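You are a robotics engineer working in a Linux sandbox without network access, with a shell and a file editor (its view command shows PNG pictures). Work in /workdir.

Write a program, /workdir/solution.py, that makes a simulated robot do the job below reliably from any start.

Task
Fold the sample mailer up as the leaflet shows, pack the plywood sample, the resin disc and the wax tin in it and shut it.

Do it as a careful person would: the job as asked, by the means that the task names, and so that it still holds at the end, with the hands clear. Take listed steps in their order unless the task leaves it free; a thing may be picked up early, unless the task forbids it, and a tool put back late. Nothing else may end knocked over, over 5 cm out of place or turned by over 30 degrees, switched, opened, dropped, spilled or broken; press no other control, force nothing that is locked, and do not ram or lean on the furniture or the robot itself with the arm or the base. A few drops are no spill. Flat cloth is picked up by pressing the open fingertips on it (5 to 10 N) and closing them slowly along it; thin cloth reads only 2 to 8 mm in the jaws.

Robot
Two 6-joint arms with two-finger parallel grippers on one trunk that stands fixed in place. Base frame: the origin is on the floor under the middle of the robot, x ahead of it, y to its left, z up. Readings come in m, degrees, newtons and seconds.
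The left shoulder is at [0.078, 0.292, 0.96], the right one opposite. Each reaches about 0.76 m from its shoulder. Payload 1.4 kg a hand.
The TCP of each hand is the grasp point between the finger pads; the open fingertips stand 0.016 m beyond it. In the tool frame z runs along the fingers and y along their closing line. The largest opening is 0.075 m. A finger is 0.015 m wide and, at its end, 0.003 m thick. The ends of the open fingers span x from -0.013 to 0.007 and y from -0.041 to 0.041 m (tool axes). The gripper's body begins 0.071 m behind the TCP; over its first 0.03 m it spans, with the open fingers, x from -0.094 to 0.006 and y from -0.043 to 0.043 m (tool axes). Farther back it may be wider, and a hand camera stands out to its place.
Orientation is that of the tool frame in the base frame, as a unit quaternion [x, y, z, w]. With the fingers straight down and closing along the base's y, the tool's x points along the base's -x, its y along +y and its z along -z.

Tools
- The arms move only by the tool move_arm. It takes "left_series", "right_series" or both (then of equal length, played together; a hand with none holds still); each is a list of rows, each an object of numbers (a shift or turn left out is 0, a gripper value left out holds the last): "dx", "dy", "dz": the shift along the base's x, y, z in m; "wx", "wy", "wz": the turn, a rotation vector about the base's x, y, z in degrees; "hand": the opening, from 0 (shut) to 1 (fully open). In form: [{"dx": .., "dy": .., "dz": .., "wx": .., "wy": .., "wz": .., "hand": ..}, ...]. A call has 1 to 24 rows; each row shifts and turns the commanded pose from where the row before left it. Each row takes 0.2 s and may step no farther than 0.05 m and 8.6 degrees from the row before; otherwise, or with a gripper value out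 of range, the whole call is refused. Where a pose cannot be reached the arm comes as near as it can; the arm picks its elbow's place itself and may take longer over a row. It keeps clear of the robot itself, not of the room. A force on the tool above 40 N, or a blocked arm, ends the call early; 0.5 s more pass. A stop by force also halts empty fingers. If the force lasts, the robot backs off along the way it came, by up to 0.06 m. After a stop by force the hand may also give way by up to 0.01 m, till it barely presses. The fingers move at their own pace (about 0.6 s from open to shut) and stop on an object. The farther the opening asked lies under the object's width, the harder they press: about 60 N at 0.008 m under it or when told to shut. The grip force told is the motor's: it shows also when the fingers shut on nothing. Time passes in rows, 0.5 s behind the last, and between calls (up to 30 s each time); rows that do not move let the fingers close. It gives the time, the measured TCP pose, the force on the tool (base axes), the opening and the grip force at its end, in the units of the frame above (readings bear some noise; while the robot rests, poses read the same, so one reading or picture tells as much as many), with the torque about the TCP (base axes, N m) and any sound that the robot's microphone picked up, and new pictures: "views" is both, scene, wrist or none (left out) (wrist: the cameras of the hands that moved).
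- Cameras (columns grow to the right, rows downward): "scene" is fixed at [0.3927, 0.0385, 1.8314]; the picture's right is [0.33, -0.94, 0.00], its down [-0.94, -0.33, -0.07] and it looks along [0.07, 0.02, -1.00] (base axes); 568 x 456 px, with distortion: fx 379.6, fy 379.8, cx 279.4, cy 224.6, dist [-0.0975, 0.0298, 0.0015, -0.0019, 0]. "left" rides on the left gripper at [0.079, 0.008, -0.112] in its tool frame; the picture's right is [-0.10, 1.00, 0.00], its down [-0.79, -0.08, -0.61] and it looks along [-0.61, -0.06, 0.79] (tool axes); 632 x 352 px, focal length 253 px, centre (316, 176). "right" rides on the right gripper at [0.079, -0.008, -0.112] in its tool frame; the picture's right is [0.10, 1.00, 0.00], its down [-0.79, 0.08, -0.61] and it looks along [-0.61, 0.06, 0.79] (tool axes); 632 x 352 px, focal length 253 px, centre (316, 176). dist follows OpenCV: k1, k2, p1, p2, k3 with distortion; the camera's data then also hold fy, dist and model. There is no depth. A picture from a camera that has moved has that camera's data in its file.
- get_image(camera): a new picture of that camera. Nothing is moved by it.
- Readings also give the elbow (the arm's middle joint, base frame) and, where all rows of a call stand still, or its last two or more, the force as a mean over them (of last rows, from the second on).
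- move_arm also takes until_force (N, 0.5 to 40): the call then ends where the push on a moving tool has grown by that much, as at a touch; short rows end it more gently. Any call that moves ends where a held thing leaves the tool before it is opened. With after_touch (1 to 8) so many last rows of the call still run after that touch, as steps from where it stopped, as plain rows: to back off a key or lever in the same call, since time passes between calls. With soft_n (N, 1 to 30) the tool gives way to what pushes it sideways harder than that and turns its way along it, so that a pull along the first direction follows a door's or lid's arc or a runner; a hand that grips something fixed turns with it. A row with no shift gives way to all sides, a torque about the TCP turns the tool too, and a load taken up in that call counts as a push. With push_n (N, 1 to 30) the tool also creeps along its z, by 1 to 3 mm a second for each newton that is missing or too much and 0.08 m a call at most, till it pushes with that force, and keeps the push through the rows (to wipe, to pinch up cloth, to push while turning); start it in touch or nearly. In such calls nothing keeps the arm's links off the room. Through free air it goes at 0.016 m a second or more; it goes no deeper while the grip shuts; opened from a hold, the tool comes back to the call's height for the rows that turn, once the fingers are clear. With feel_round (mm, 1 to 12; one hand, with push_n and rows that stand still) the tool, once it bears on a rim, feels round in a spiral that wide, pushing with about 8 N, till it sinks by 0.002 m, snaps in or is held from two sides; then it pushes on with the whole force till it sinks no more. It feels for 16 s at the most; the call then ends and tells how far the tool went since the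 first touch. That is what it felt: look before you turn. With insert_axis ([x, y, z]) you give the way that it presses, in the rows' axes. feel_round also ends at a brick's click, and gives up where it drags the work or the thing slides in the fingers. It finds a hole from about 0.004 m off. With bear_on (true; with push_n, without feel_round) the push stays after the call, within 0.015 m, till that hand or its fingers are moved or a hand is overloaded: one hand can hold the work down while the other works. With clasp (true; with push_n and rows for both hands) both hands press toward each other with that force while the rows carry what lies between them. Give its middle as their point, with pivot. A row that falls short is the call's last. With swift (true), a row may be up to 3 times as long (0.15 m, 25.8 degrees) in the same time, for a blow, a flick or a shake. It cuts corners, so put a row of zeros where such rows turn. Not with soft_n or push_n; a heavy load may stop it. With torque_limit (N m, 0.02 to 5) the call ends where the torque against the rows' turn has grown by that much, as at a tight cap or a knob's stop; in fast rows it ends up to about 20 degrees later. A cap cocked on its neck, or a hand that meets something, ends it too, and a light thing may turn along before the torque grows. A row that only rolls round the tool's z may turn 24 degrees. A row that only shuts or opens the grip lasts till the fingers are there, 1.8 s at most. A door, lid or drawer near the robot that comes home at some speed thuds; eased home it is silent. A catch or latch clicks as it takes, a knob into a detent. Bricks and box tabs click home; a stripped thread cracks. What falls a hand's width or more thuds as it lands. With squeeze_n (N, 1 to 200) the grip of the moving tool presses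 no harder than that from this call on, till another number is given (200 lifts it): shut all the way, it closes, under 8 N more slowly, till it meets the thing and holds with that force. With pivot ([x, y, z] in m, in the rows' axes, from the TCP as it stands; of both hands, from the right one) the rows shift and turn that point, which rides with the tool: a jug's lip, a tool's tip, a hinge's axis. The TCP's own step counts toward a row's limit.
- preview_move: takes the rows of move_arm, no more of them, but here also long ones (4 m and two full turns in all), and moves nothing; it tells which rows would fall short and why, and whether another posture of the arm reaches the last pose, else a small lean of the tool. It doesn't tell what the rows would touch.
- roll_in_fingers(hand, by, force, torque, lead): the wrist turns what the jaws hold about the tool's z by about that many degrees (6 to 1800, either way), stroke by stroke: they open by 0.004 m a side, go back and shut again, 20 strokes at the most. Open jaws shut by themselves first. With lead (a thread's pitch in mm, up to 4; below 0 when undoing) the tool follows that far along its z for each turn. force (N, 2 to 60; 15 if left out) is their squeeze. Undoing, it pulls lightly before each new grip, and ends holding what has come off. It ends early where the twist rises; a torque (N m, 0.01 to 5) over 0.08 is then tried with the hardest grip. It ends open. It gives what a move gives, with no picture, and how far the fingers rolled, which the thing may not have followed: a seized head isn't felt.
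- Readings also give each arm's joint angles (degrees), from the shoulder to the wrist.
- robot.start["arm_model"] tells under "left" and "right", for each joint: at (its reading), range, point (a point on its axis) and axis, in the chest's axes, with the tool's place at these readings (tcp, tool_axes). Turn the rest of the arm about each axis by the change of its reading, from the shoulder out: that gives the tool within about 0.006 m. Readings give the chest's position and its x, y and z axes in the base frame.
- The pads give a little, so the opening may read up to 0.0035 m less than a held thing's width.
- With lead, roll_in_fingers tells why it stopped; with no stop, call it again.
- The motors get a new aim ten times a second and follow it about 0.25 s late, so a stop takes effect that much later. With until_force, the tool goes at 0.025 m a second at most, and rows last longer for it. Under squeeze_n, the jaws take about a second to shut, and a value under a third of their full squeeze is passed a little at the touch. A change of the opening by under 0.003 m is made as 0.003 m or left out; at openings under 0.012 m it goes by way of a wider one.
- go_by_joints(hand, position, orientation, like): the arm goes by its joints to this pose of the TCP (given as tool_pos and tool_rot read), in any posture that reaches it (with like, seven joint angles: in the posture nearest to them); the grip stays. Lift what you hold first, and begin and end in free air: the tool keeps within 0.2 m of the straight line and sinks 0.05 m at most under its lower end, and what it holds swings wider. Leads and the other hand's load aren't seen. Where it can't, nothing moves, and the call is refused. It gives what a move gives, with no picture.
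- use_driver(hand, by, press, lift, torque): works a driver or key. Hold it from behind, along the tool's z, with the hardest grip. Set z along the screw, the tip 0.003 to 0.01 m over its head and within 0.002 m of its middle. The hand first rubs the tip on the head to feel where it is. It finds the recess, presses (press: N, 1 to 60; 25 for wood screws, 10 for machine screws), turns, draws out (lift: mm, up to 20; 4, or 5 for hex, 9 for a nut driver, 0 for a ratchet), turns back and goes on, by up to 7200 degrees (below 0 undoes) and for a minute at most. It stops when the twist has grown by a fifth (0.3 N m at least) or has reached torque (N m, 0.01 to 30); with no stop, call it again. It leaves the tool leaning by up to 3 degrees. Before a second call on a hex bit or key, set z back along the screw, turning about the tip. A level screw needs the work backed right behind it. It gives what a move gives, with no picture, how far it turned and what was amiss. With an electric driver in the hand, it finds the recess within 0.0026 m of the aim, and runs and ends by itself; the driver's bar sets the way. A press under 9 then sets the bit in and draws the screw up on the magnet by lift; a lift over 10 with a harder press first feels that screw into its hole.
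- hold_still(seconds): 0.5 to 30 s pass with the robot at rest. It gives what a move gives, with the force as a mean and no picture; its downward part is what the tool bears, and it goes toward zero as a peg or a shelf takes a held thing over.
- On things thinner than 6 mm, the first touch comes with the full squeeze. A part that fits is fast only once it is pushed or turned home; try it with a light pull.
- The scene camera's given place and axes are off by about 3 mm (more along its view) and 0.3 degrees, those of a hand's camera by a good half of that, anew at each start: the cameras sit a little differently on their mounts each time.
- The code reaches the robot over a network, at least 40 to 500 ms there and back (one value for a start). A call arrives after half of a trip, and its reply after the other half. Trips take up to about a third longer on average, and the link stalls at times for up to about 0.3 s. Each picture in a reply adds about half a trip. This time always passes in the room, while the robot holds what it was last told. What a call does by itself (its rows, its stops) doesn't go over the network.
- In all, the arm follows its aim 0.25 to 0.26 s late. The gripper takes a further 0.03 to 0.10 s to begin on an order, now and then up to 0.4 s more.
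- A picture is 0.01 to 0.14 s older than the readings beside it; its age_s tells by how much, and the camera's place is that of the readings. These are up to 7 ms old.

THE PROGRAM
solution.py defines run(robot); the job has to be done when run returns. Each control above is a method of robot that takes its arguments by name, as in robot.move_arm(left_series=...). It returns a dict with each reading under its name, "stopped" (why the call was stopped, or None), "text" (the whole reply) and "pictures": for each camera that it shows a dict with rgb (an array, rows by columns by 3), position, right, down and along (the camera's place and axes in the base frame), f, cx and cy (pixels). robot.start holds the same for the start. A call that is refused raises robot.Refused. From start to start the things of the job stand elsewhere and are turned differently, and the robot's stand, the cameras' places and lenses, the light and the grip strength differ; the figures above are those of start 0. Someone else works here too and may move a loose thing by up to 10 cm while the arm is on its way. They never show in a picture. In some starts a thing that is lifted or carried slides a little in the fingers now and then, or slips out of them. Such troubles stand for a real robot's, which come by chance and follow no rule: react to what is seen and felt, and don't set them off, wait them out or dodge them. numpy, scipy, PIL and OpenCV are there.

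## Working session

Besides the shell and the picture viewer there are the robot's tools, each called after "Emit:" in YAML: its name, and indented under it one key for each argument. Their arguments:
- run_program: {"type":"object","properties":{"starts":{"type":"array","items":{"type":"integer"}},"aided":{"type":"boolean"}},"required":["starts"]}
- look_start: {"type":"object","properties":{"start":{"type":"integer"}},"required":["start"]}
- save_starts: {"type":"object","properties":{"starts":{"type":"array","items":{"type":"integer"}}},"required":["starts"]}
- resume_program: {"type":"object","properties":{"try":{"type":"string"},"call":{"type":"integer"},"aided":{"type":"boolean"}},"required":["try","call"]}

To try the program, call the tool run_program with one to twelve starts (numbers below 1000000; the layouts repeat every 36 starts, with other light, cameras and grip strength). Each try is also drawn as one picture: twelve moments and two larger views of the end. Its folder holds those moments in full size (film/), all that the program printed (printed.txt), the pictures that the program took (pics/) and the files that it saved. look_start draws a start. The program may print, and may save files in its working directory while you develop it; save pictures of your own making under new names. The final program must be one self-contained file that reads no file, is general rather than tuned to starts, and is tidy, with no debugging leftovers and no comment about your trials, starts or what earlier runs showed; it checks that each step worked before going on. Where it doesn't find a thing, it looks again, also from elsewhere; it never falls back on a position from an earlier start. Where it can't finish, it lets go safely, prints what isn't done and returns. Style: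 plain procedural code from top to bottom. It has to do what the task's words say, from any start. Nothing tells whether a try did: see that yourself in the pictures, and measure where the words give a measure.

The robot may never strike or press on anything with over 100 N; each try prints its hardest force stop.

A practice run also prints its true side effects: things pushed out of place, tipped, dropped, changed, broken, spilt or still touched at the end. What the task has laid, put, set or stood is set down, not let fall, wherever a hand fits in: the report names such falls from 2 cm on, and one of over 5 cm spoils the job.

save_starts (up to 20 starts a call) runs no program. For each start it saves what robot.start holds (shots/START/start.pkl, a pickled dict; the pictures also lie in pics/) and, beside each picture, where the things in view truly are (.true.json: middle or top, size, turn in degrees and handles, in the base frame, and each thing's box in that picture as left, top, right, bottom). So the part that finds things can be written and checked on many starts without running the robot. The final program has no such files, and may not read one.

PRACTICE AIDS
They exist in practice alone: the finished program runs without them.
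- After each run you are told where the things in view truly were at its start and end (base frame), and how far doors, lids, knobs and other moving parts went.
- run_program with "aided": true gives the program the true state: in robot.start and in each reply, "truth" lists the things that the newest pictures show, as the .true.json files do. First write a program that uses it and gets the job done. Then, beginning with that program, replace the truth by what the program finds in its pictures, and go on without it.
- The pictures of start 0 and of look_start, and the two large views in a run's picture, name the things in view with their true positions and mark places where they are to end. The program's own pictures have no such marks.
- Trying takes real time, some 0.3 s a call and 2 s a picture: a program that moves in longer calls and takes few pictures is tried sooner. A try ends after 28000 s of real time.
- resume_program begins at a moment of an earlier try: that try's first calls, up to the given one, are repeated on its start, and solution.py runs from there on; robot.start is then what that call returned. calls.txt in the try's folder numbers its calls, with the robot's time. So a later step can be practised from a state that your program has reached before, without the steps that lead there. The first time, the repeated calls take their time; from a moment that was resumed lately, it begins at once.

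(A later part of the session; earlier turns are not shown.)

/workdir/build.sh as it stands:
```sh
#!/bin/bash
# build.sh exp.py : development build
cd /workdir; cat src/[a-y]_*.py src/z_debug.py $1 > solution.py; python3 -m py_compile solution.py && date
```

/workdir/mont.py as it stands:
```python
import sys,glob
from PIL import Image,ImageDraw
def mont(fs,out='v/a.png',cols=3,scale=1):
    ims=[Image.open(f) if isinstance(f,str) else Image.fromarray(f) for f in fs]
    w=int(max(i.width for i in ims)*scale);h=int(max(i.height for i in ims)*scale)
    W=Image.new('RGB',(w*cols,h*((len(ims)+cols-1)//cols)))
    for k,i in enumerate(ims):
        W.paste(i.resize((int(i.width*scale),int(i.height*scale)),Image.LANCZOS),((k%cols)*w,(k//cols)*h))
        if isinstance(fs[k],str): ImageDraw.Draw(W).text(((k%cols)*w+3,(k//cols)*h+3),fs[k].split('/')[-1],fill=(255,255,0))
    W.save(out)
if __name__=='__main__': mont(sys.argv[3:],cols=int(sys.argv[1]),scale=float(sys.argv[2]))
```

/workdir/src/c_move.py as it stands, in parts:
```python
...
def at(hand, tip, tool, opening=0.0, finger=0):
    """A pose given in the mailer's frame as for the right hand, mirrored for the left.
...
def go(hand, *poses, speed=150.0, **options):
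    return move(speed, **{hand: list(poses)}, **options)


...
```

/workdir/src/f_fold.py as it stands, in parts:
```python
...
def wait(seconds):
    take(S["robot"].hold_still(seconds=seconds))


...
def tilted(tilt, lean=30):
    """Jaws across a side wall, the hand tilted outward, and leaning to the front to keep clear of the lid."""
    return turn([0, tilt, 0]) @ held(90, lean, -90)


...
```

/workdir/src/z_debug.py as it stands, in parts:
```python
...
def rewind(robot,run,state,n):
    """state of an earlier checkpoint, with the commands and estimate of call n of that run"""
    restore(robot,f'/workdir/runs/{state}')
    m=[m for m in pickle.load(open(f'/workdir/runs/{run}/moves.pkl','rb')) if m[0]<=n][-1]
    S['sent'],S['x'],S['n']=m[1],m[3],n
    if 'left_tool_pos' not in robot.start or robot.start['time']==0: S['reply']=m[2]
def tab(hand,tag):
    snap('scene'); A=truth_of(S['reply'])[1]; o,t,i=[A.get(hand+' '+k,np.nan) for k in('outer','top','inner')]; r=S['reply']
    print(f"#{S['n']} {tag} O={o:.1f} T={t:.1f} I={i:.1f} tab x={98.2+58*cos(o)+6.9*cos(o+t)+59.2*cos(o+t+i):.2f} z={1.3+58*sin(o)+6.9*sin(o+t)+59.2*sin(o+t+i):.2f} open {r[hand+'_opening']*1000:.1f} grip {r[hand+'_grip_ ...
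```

Emit:
resume_program:
  try: "060_start0"
  call: 420
  aided: true

```text
start 0: the program ran to its end; ended at 549 s after 20 calls; force stops 0; side effects: sample box is still touched; sample box left roll is still touched; picture: runs/061_start0/film.png
truly, at the start (base frame, m): sample mailer middle [0.485, 0.105, 0.741], turned -11.0 degrees; plywood sample middle [0.366, -0.074, 0.749], turned -64.0 degrees; sample mailer inside top [0.486, 0.109, 0.743], turned -11.0 degrees; resin disc middle [0.378, -0.205, 0.748], turned -20.0 degrees; wax tin middle [0.426, 0.418, 0.749], turned 174.0 degrees; sample mailer left front ear middle [0.358, 0.055, 0.741], turned to -0.0 degrees (shut 90.0, open 0.0); sample mailer left inner wall middle [0.298, 0.142, 0.741], turned to -0.0 degrees (shut 90.0, open 0.0); sample mailer left wall top middle [0.328, 0.136, 0.741], turned to -0.0 degrees (shut 90.0, open 0.0); sample mailer left outer wall middle [0.36, 0.13, 0.741], turned to -0.0 degrees (shut 90.0, open 0.0); sample mailer front wall middle [0.471, 0.031, 0.741], turned to 0.0 degrees (shut 90.0, open 0.0); sample mailer left back ear middle [0.387, 0.2, 0.741], turned to 0.0 degrees (shut 90.0, open 0.0); sample mailer left lid wing middle [0.408, 0.272, 0.741], turned to 0.0 degrees (shut 90.0, open 0.0); sample mailer back wall middle [0.5, 0.18, 0.741], turned to -0.0 degrees (shut 90.0, open 0.0); sample mailer lid middle [0.514, 0.252, 0.741], turned to -0.0 degrees (shut 90.0, open 0.0); sample mailer right front ear middle [0.584, 0.011, 0.741], turned to -0.0 degrees (shut 90.0, open 0.0); sample mailer tuck flap middle [0.527, 0.321, 0.741], turned to -0.0 degrees (shut 90.0, open 0.0)
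truly, at the end (base frame, m): sample mailer middle [0.41, 0.015, 0.741], turned -91.0 degrees; plywood sample middle [0.379, -0.409, 0.749], turned -90.0 degrees; sample mailer inside top [0.414, 0.015, 0.743], turned -91.0 degrees; resin disc middle [0.512, -0.408, 0.748], turned -61.0 degrees; wax tin middle [0.426, 0.418, 0.749], turned 174.0 degrees; sample mailer left inner wall middle [0.412, 0.106, 0.774], turned to 109.8 degrees (shut 90.0, open 0.0); sample mailer left outer wall middle [0.413, 0.113, 0.771], turned to 90.3 degrees (shut 90.0, open 0.0); sample mailer left back ear middle [0.445, 0.109, 0.773], turned to 89.8 degrees (shut 90.0, open 0.0); sample mailer left wall top middle [0.413, 0.109, 0.801], turned to 68.8 degrees (shut 90.0, open 0.0); sample mailer left front ear middle [0.381, 0.11, 0.772], turned to 89.8 degrees (shut 90.0, open 0.0); sample mailer right front ear middle [0.377, -0.078, 0.772], turned to 94.4 degrees (shut 90.0, open 0.0); sample mailer right back ear middle [0.441, -0.082, 0.773], turned to 87.6 degrees (shut 90.0, open 0.0); sample mailer front wall middle [0.359, 0.016, 0.77], turned to 80.2 degrees (shut 90.0, open 0.0); sample mailer right outer wall middle [0.408, -0.113, 0.742], turned to 0.7 degrees (shut 90.0, open 0.0); sample mailer back wall middle [0.463, 0.014, 0.77], turned to 77.4 degrees (shut 90.0, open 0.0); sample mailer left lid wing middle [0.472, 0.119, 0.844], turned to 25.6 degrees (shut 90.0, open 0.0)
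truly, parts that move: sample mailer left front ear turns from 90 (shut) to 0 (open) degrees: -0 at the start, -10.4 to 152.6 on the way, 89.8 at the end; sample mailer left inner wall turns from 90 (shut) to 0 (open) degrees: -0 at the start, -2.2 to 112.7 on the way, 109.8 at the end; sample mailer left wall top turns from 90 (shut) to 0 (open) degrees: -0 at the start, -0 to 153.9 on the way, 68.8 at the end; sample mailer left outer wall turns from 90 (shut) to 0 (open) degrees: -0 at the start, -0 to 90.6 on the way, 90.3 at the end; sample mailer front wall turns from 90 (shut) to 0 (open) degrees: 0 at the start, 0 to 139.8 on the way, 80.2 at the end; sample mailer left back ear turns from 90 (shut) to 0 (open) degrees: 0 at the start, -1.1 to 145.9 on the way, 89.8 at the end; sample mailer left lid wing turns from 90 (shut) to 0 (open) degrees: 0 at the start, -0.1 to 58.9 on the way, 25.6 at the end; sample mailer back wall turns from 90 (shut) to 0 (open) degrees: -0 at the start, -0 to 90.5 on the way, 77.4 at the end
#422 open O=90.0 T=68.9 I=106.3 tab x=86.81 z=2.79 open 13.9 grip 0 F[ 0.5 -0.6 -1. ] tip [94.   1.8 13.1]
#424 leant O=89.8 T=70.0 I=104.8 tab x=86.36 z=2.74 open 14.2 grip 1 F[-1.4  0.   3.6] tip [93.2 26.2 15.9]
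#426 grip O=90.2 T=68.6 I=111.4 tab x=91.77 z=2.60 open 8.3 grip 51 F[-2.   2.4 -0.2] tip [94.7 26.5 16. ]
#428 low O=90.2 T=69.5 I=110.6 tab x=91.84 z=2.49 open 9.2 grip 10 F[-3.2  0.5  7.9] tip [95.7 28.4 14.9]
#430 lean 46 O=90.2 T=69.6 I=110.5 tab x=91.83 z=2.48 open 9.2 grip 10 F[-3.1  0.9  7.6] tip [95.7 28.9 14.9]
#430 542s/949  front=80.2 back=76.9 LFE=89.7 LBE=89.7 LW=25.6 LO=90.2 LT=69.6 LI=110.5 RFE=94.4 RBE=87.6 RO=0.3 M[410.  15. 741.] -91 t0
#432 lean 48 O=90.2 T=69.6 I=110.4 tab x=91.73 z=2.48 open 9.2 grip 10 F[-2.5  1.7  7.9] tip [95.2 29.2 14.8]
#432 544s/954  front=80.2 back=76.9 LFE=89.7 LBE=89.7 LW=25.6 LO=90.2 LT=69.6 LI=110.4 RFE=94.4 RBE=87.6 RO=0.3 M[410.  15. 741.] -91 t0
#434 lean 50 O=90.1 T=69.9 I=110.2 tab x=91.82 z=2.46 open 9.2 grip 10 F[-2.5  2.6 13.7] tip [94.6 28.6 15.6]
#434 545s/959  front=80.2 back=77.0 LFE=89.6 LBE=89.6 LW=25.6 LO=90.1 LT=69.9 LI=110.2 RFE=94.4 RBE=87.6 RO=0.3 M[410.  15. 742.] -91 t1
#436 lean 52 O=90.2 T=71.2 I=108.9 tab x=91.77 z=2.30 open 9.6 grip 12 F[-6.2  3.6 22.5] tip [95.  30.3 18. ]
#436 546s/962  front=80.2 back=77.1 LFE=89.7 LBE=89.7 LW=25.6 LO=90.2 LT=71.2 LI=108.9 RFE=94.4 RBE=87.6 RO=0.7 M[410.  15. 743.] -91 t1
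#440 open O=90.3 T=68.8 I=109.8 tab x=90.31 z=2.57 open 18.2 grip 2 F[-3.9  1.9 12.7] tip [93.4 33.5 19.7]
```

```bash
cd /workdir && ls runs/061_start0/pics | tail -8; python3 mont.py 2 1.0 $(ls runs/061_start0/pics/*left.png | tail -1) $(ls runs/061_start0/pics/*right.png | tail -1)
```

```text
484_scene.json
484_scene.png
485_left.json
485_left.png
486_right.json
486_right.png
488_scene.json
488_scene.png
```

View /workdir/v/a.png

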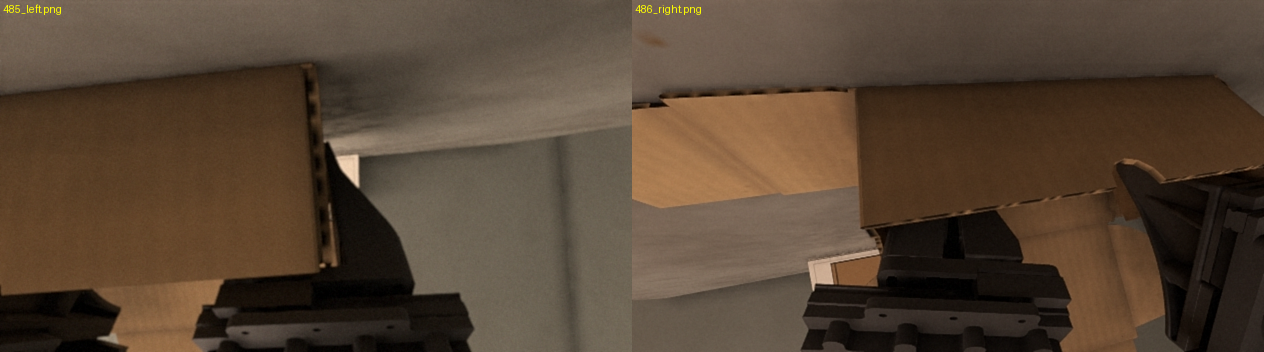

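```bash
cd /workdir && cat > exp.py <<'E'


def experiment(robot):
    rewind(robot,'060_start0','060_start0/state_343.pkl',420)
    hand='left'
    def across(x, opening, z, tilt=0):
        return at(hand, (x, 0, z), tilted(tilt, 32), opening)
    wait(4); tab(hand,'waited')
    go(hand, across(95, 13, 12), squeeze_n=200); tab(hand,'open')
    go(hand, across(95, 13, 47)); tab(hand,'high')
    go(hand, across(95, 7, 47)); tab(hand,'grip')
    wait(1); tab(hand,'grip')
    for z in (43,39,35,31,26,20):
        go(hand, across(95, 7, z),speed=20); tab(hand,f'z {z}')
    go(hand, across(95, 18, 20)); tab(hand,'open')
    wait(3); tab(hand,'waited')
E
./build.sh exp.py
```

```text
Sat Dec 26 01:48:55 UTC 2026
```

Emit:
resume_program:
  try: "060_start0"
  call: 420
  aided: true

```text
start 0: the program ran to its end; ended at 561 s after 26 calls; force stops 0; side effects: sample box is still touched; picture: runs/062_start0/film.png
truly, at the start (base frame, m): sample mailer middle [0.485, 0.105, 0.741], turned -11.0 degrees; plywood sample middle [0.366, -0.074, 0.749], turned -64.0 degrees; sample mailer inside top [0.486, 0.109, 0.743], turned -11.0 degrees; resin disc middle [0.378, -0.205, 0.748], turned -20.0 degrees; wax tin middle [0.426, 0.418, 0.749], turned 174.0 degrees; sample mailer left front ear middle [0.358, 0.055, 0.741], turned to -0.0 degrees (shut 90.0, open 0.0); sample mailer left inner wall middle [0.298, 0.142, 0.741], turned to -0.0 degrees (shut 90.0, open 0.0); sample mailer left wall top middle [0.328, 0.136, 0.741], turned to -0.0 degrees (shut 90.0, open 0.0); sample mailer left outer wall middle [0.36, 0.13, 0.741], turned to -0.0 degrees (shut 90.0, open 0.0); sample mailer front wall middle [0.471, 0.031, 0.741], turned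 to 0.0 degrees (shut 90.0, open 0.0); sample mailer left back ear middle [0.387, 0.2, 0.741], turned to 0.0 degrees (shut 90.0, open 0.0); sample mailer left lid wing middle [0.408, 0.272, 0.741], turned to 0.0 degrees (shut 90.0, open 0.0); sample mailer back wall middle [0.5, 0.18, 0.741], turned to -0.0 degrees (shut 90.0, open 0.0); sample mailer lid middle [0.514, 0.252, 0.741], turned to -0.0 degrees (shut 90.0, open 0.0); sample mailer right front ear middle [0.584, 0.011, 0.741], turned to -0.0 degrees (shut 90.0, open 0.0); sample mailer tuck flap middle [0.527, 0.321, 0.741], turned to -0.0 degrees (shut 90.0, open 0.0)
truly, at the end (base frame, m): sample mailer middle [0.409, 0.015, 0.741], turned -90.0 degrees; plywood sample middle [0.379, -0.409, 0.749], turned -90.0 degrees; sample mailer inside top [0.413, 0.015, 0.743], turned -90.0 degrees; resin disc middle [0.512, -0.408, 0.748], turned -61.0 degrees; wax tin middle [0.426, 0.418, 0.749], turned 174.0 degrees; sample mailer left inner wall middle [0.409, 0.106, 0.774], turned to 108.8 degrees (shut 90.0, open 0.0); sample mailer left outer wall middle [0.409, 0.113, 0.771], turned to 89.7 degrees (shut 90.0, open 0.0); sample mailer left front ear middle [0.378, 0.11, 0.772], turned to 89.4 degrees (shut 90.0, open 0.0); sample mailer left wall top middle [0.409, 0.11, 0.801], turned to 69.7 degrees (shut 90.0, open 0.0); sample mailer left back ear middle [0.442, 0.11, 0.773], turned to 89.4 degrees (shut 90.0, open 0.0); sample mailer right front ear middle [0.377, -0.078, 0.772], turned to 94.4 degrees (shut 90.0, open 0.0); sample mailer right back ear middle [0.442, -0.081, 0.773], turned to 87.6 degrees (shut 90.0, open 0.0); sample mailer front wall middle [0.358, 0.015, 0.77], turned to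 80.1 degrees (shut 90.0, open 0.0); sample mailer right outer wall middle [0.409, -0.113, 0.742], turned to 0.3 degrees (shut 90.0, open 0.0); sample mailer back wall middle [0.462, 0.015, 0.77], turned to 77.4 degrees (shut 90.0, open 0.0); sample mailer left lid wing middle [0.469, 0.12, 0.844], turned to 25.6 degrees (shut 90.0, open 0.0)
truly, parts that move: sample mailer left front ear turns from 90 (shut) to 0 (open) degrees: -0 at the start, -0 to 90 on the way, 89.4 at the end; sample mailer left inner wall turns from 90 (shut) to 0 (open) degrees: -0 at the start, -0 to 112.8 on the way, 108.8 at the end; sample mailer left wall top turns from 90 (shut) to 0 (open) degrees: -0 at the start, -0 to 73.3 on the way, 69.7 at the end; sample mailer left outer wall turns from 90 (shut) to 0 (open) degrees: -0 at the start, -0 to 90.4 on the way, 89.7 at the end; sample mailer front wall turns from 90 (shut) to 0 (open) degrees: 0 at the start, 0 to 80.2 on the way, 80.1 at the end; sample mailer left back ear turns from 90 (shut) to 0 (open) degrees: 0 at the start, 0 to 90 on the way, 89.4 at the end; sample mailer left lid wing turns from 90 (shut) to 0 (open) degrees: 0 at the start, 0 to 25.6 on the way, 25.6 at the end; sample mailer back wall turns from 90 (shut) to 0 (open) degrees: -0 at the start, -0 to 77.4 on the way, 77.4 at the end
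#422 waited O=90.4 T=67.2 I=112.8 tab x=91.83 z=2.73 open 8.3 grip 60 F[-0.2  1.3 -0.4] tip [93.2  0.8 12.9]
#424 open O=90.0 T=68.9 I=108.0 tab x=88.56 z=2.67 open 10.6 grip 0 F[ 1.5 -1.9 -1.5] tip [94.9  2.  13.1]
#426 high O=89.5 T=73.3 I=98.6 tab x=83.26 z=2.80 open 13.9 grip 1 F[-0.7  0.4  0.2] tip [93.6  0.7 46.2]
#428 grip O=90.0 T=68.5 I=111.5 tab x=91.78 z=2.63 open 8.9 grip 13 F[-0.3  1.7 -0.3] tip [94.8  0.6 46.5]
#430 grip O=89.9 T=68.5 I=111.5 tab x=91.78 z=2.64 open 8.9 grip 13 F[-0.9  1.8  0.2] tip [95.   0.6 46.5]
#432 z 43 O=89.9 T=68.6 I=111.4 tab x=91.78 z=2.63 open 8.9 grip 13 F[-3.   1.6  5.6] tip [95.4  0.3 45.6]
#434 z 39 O=90.1 T=69.9 I=110.1 tab x=91.72 z=2.46 open 8.9 grip 13 F[-4.3  2.3 13.5] tip [96.2  0.5 44.8]
#436 z 35 O=90.4 T=71.1 I=108.9 tab x=91.66 z=2.29 open 9.2 grip 15 F[-7.3  2.4 17.2] tip [96.3  1.5 42.2]
#438 z 31 O=90.4 T=71.4 I=108.7 tab x=91.76 z=2.26 open 9.2 grip 14 F[-6.7  2.6 17.3] tip [96.3  2.7 39.3]
#440 z 26 O=90.4 T=71.8 I=108.3 tab x=91.74 z=2.21 open 9.2 grip 15 F[-6.6  1.5 18.6] tip [96.1  4.5 34.6]
#442 z 20 O=90.4 T=72.0 I=108.1 tab x=91.73 z=2.19 open 9.2 grip 15 F[-6.1  2.5 18.3] tip [95.7  6.2 29.9]
#444 open O=90.0 T=69.2 I=109.4 tab x=90.30 z=2.57 open 18.2 grip 0 F[-1.2 -0.7  2.5] tip [96.2  1.3 23.3]
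#446 waited O=89.7 T=69.7 I=108.8 tab x=90.19 z=2.56 open 18.2 grip 0 F[-1.6  0.1  2. ] tip [96.4  1.1 23. ]
```

```bash
cd /workdir && for r in 046 054 055 056; do echo == $r; grep -h "tab x\|click" runs/${r}_*/printed.txt | cut -c1-125 | head -40; done
```

```text
== 046
   !! 293 ['heard: click']
== 054
== 055
#363 start O=89.8 T=69.5 I=109.1 tab x=90.29 z=2.56 open 29.9 grip 0 F[ 0.8 -1.3 -0.9] tip [94.9  1.3 11.8]
#366 squeeze 4 O=90.0 T=70.1 I=109.9 tab x=91.71 z=2.45 open 9.4 grip 7 F[ 1.6 -0.2  0. ] tip [94.5  1.9 12.2]
#369 squeeze 7 O=90.0 T=70.2 I=109.9 tab x=91.81 z=2.44 open 9.4 grip 7 F[ 1.2 -0.8 -0.3] tip [94.5  1.9 12.2]
#372 squeeze 10 O=90.0 T=70.3 I=109.8 tab x=91.81 z=2.43 open 9.4 grip 7 F[ 2.  -0.7  0.4] tip [94.5  1.9 12.2]
#375 squeeze 13 O=90.0 T=70.5 I=109.6 tab x=91.80 z=2.40 open 9.0 grip 10 F[ 2.2 -1.3  1.3] tip [94.9  1.9 12.3]
#378 squeeze 16 O=90.0 T=70.5 I=109.6 tab x=91.80 z=2.40 open 9.0 grip 17 F[-0.1 -1.4 -0.3] tip [95.   2.2 12.7]
#381 squeeze 19 O=90.0 T=70.5 I=109.6 tab x=91.80 z=2.40 open 9.0 grip 17 F[ 0.   0.  -0.9] tip [95.   2.2 12.7]
#384 squeeze 22 O=90.0 T=70.5 I=109.6 tab x=91.80 z=2.40 open 8.6 grip 23 F[-1.2  1.8  0.1] tip [93.9  2.1 12.4]
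#387 squeeze 26 O=90.0 T=70.5 I=109.6 tab x=91.80 z=2.40 open 8.6 grip 23 F[-0.2  0.7  0.9] tip [93.9  2.1 12.4]
#390 squeeze 30 O=90.0 T=70.5 I=109.6 tab x=91.80 z=2.40 open 8.6 grip 28 F[0.3 0.1 0.9] tip [94.1  2.3 12.7]
#393 squeeze 36 O=90.0 T=70.5 I=109.6 tab x=91.80 z=2.40 open 8.6 grip 35 F[-0.8 -0.2  0.2] tip [94.5  2.4 12.5]
#396 squeeze 44 O=90.0 T=70.5 I=109.6 tab x=91.80 z=2.40 open 8.6 grip 35 F[0.2 0.  0.4] tip [94.5  2.4 12.5]
#399 squeeze 20 O=90.0 T=70.6 I=109.5 tab x=91.80 z=2.39 open 9.0 grip 20 F[ 1.6 -1.7  0.4] tip [94.5  2.5 12.5]
#402 squeeze 10 O=90.0 T=70.8 I=109.3 tab x=91.79 z=2.37 open 9.0 grip 13 F[-1.7  0.5  0.2] tip [94.5  2.3 12.4]
#405 squeeze 6 O=89.9 T=71.0 I=109.1 tab x=91.78 z=2.36 open 9.4 grip 7 F[ 1.3 -0.6 -0.3] tip [94.2  2.5 12.4]
#408 squeeze 4 O=89.9 T=71.0 I=109.1 tab x=91.78 z=2.36 open 9.4 grip 8 F[0.6 0.1 0.6] tip [94.2  2.5 12.5]
#411 squeeze 2 O=89.9 T=71.2 I=108.9 tab x=91.77 z=2.33 open 9.4 grip 6 F[-2.   0.1  0.2] tip [95.4  2.8 12.3]
#414 squeeze 1 O=89.9 T=72.8 I=107.4 tab x=91.82 z=2.15 open 9.4 grip 6 F[-0.6  1.3  1.1] tip [94.2  2.  12.3]
   !! 415 ['heard: click']
#416 open 15 O=89.6 T=81.6 I=97.6 tab x=90.55 z=1.17 open 15.1 grip 0 F[ 1.3  0.5 -0.8] tip [95.1  1.2 12.1]
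#418 twist -4 O=89.6 T=81.6 I=97.6 tab x=90.55 z=1.17 open 15.1 grip 0 F[-3.4  2.6  1.4] tip [94.4  1.1 12.1]
== 056
#360 light O=90.0 T=69.9 I=110.2 tab x=91.82 z=2.47 open 9.0 grip 19 F[ 0.7 -1.3 -0.2] tip [95.5  0.3 25.7]
   !! 361 ['heard: click']
#362 dragged O=90.0 T=94.4 I=86.1 tab x=91.84 z=-0.43 open 9.4 grip 21 F[-11.    3.1  27.7] tip [94.7  4.5 18.2]
#364 open O=89.5 T=94.4 I=84.8 tab x=90.48 z=-0.36 open 18.4 grip 0 F[-0.1 -0.8  2.1] tip [95.1  1.1 13. ]
```

```bash
cd /workdir && wc -l src/*.py && cat build.sh
```

```text
  160 src/a_model.py
  326 src/b_see.py
  185 src/c_move.py
  138 src/d_find.py
  298 src/e_arrange.py
  354 src/f_fold.py
   65 src/g_pack.py
  110 src/h_shut.py
   28 src/y_main.py
   75 src/z_debug.py
 1739 total
#!/bin/bash
# build.sh exp.py : development build
cd /workdir; cat src/[a-y]_*.py src/z_debug.py $1 > solution.py; python3 -m py_compile solution.py && date
```

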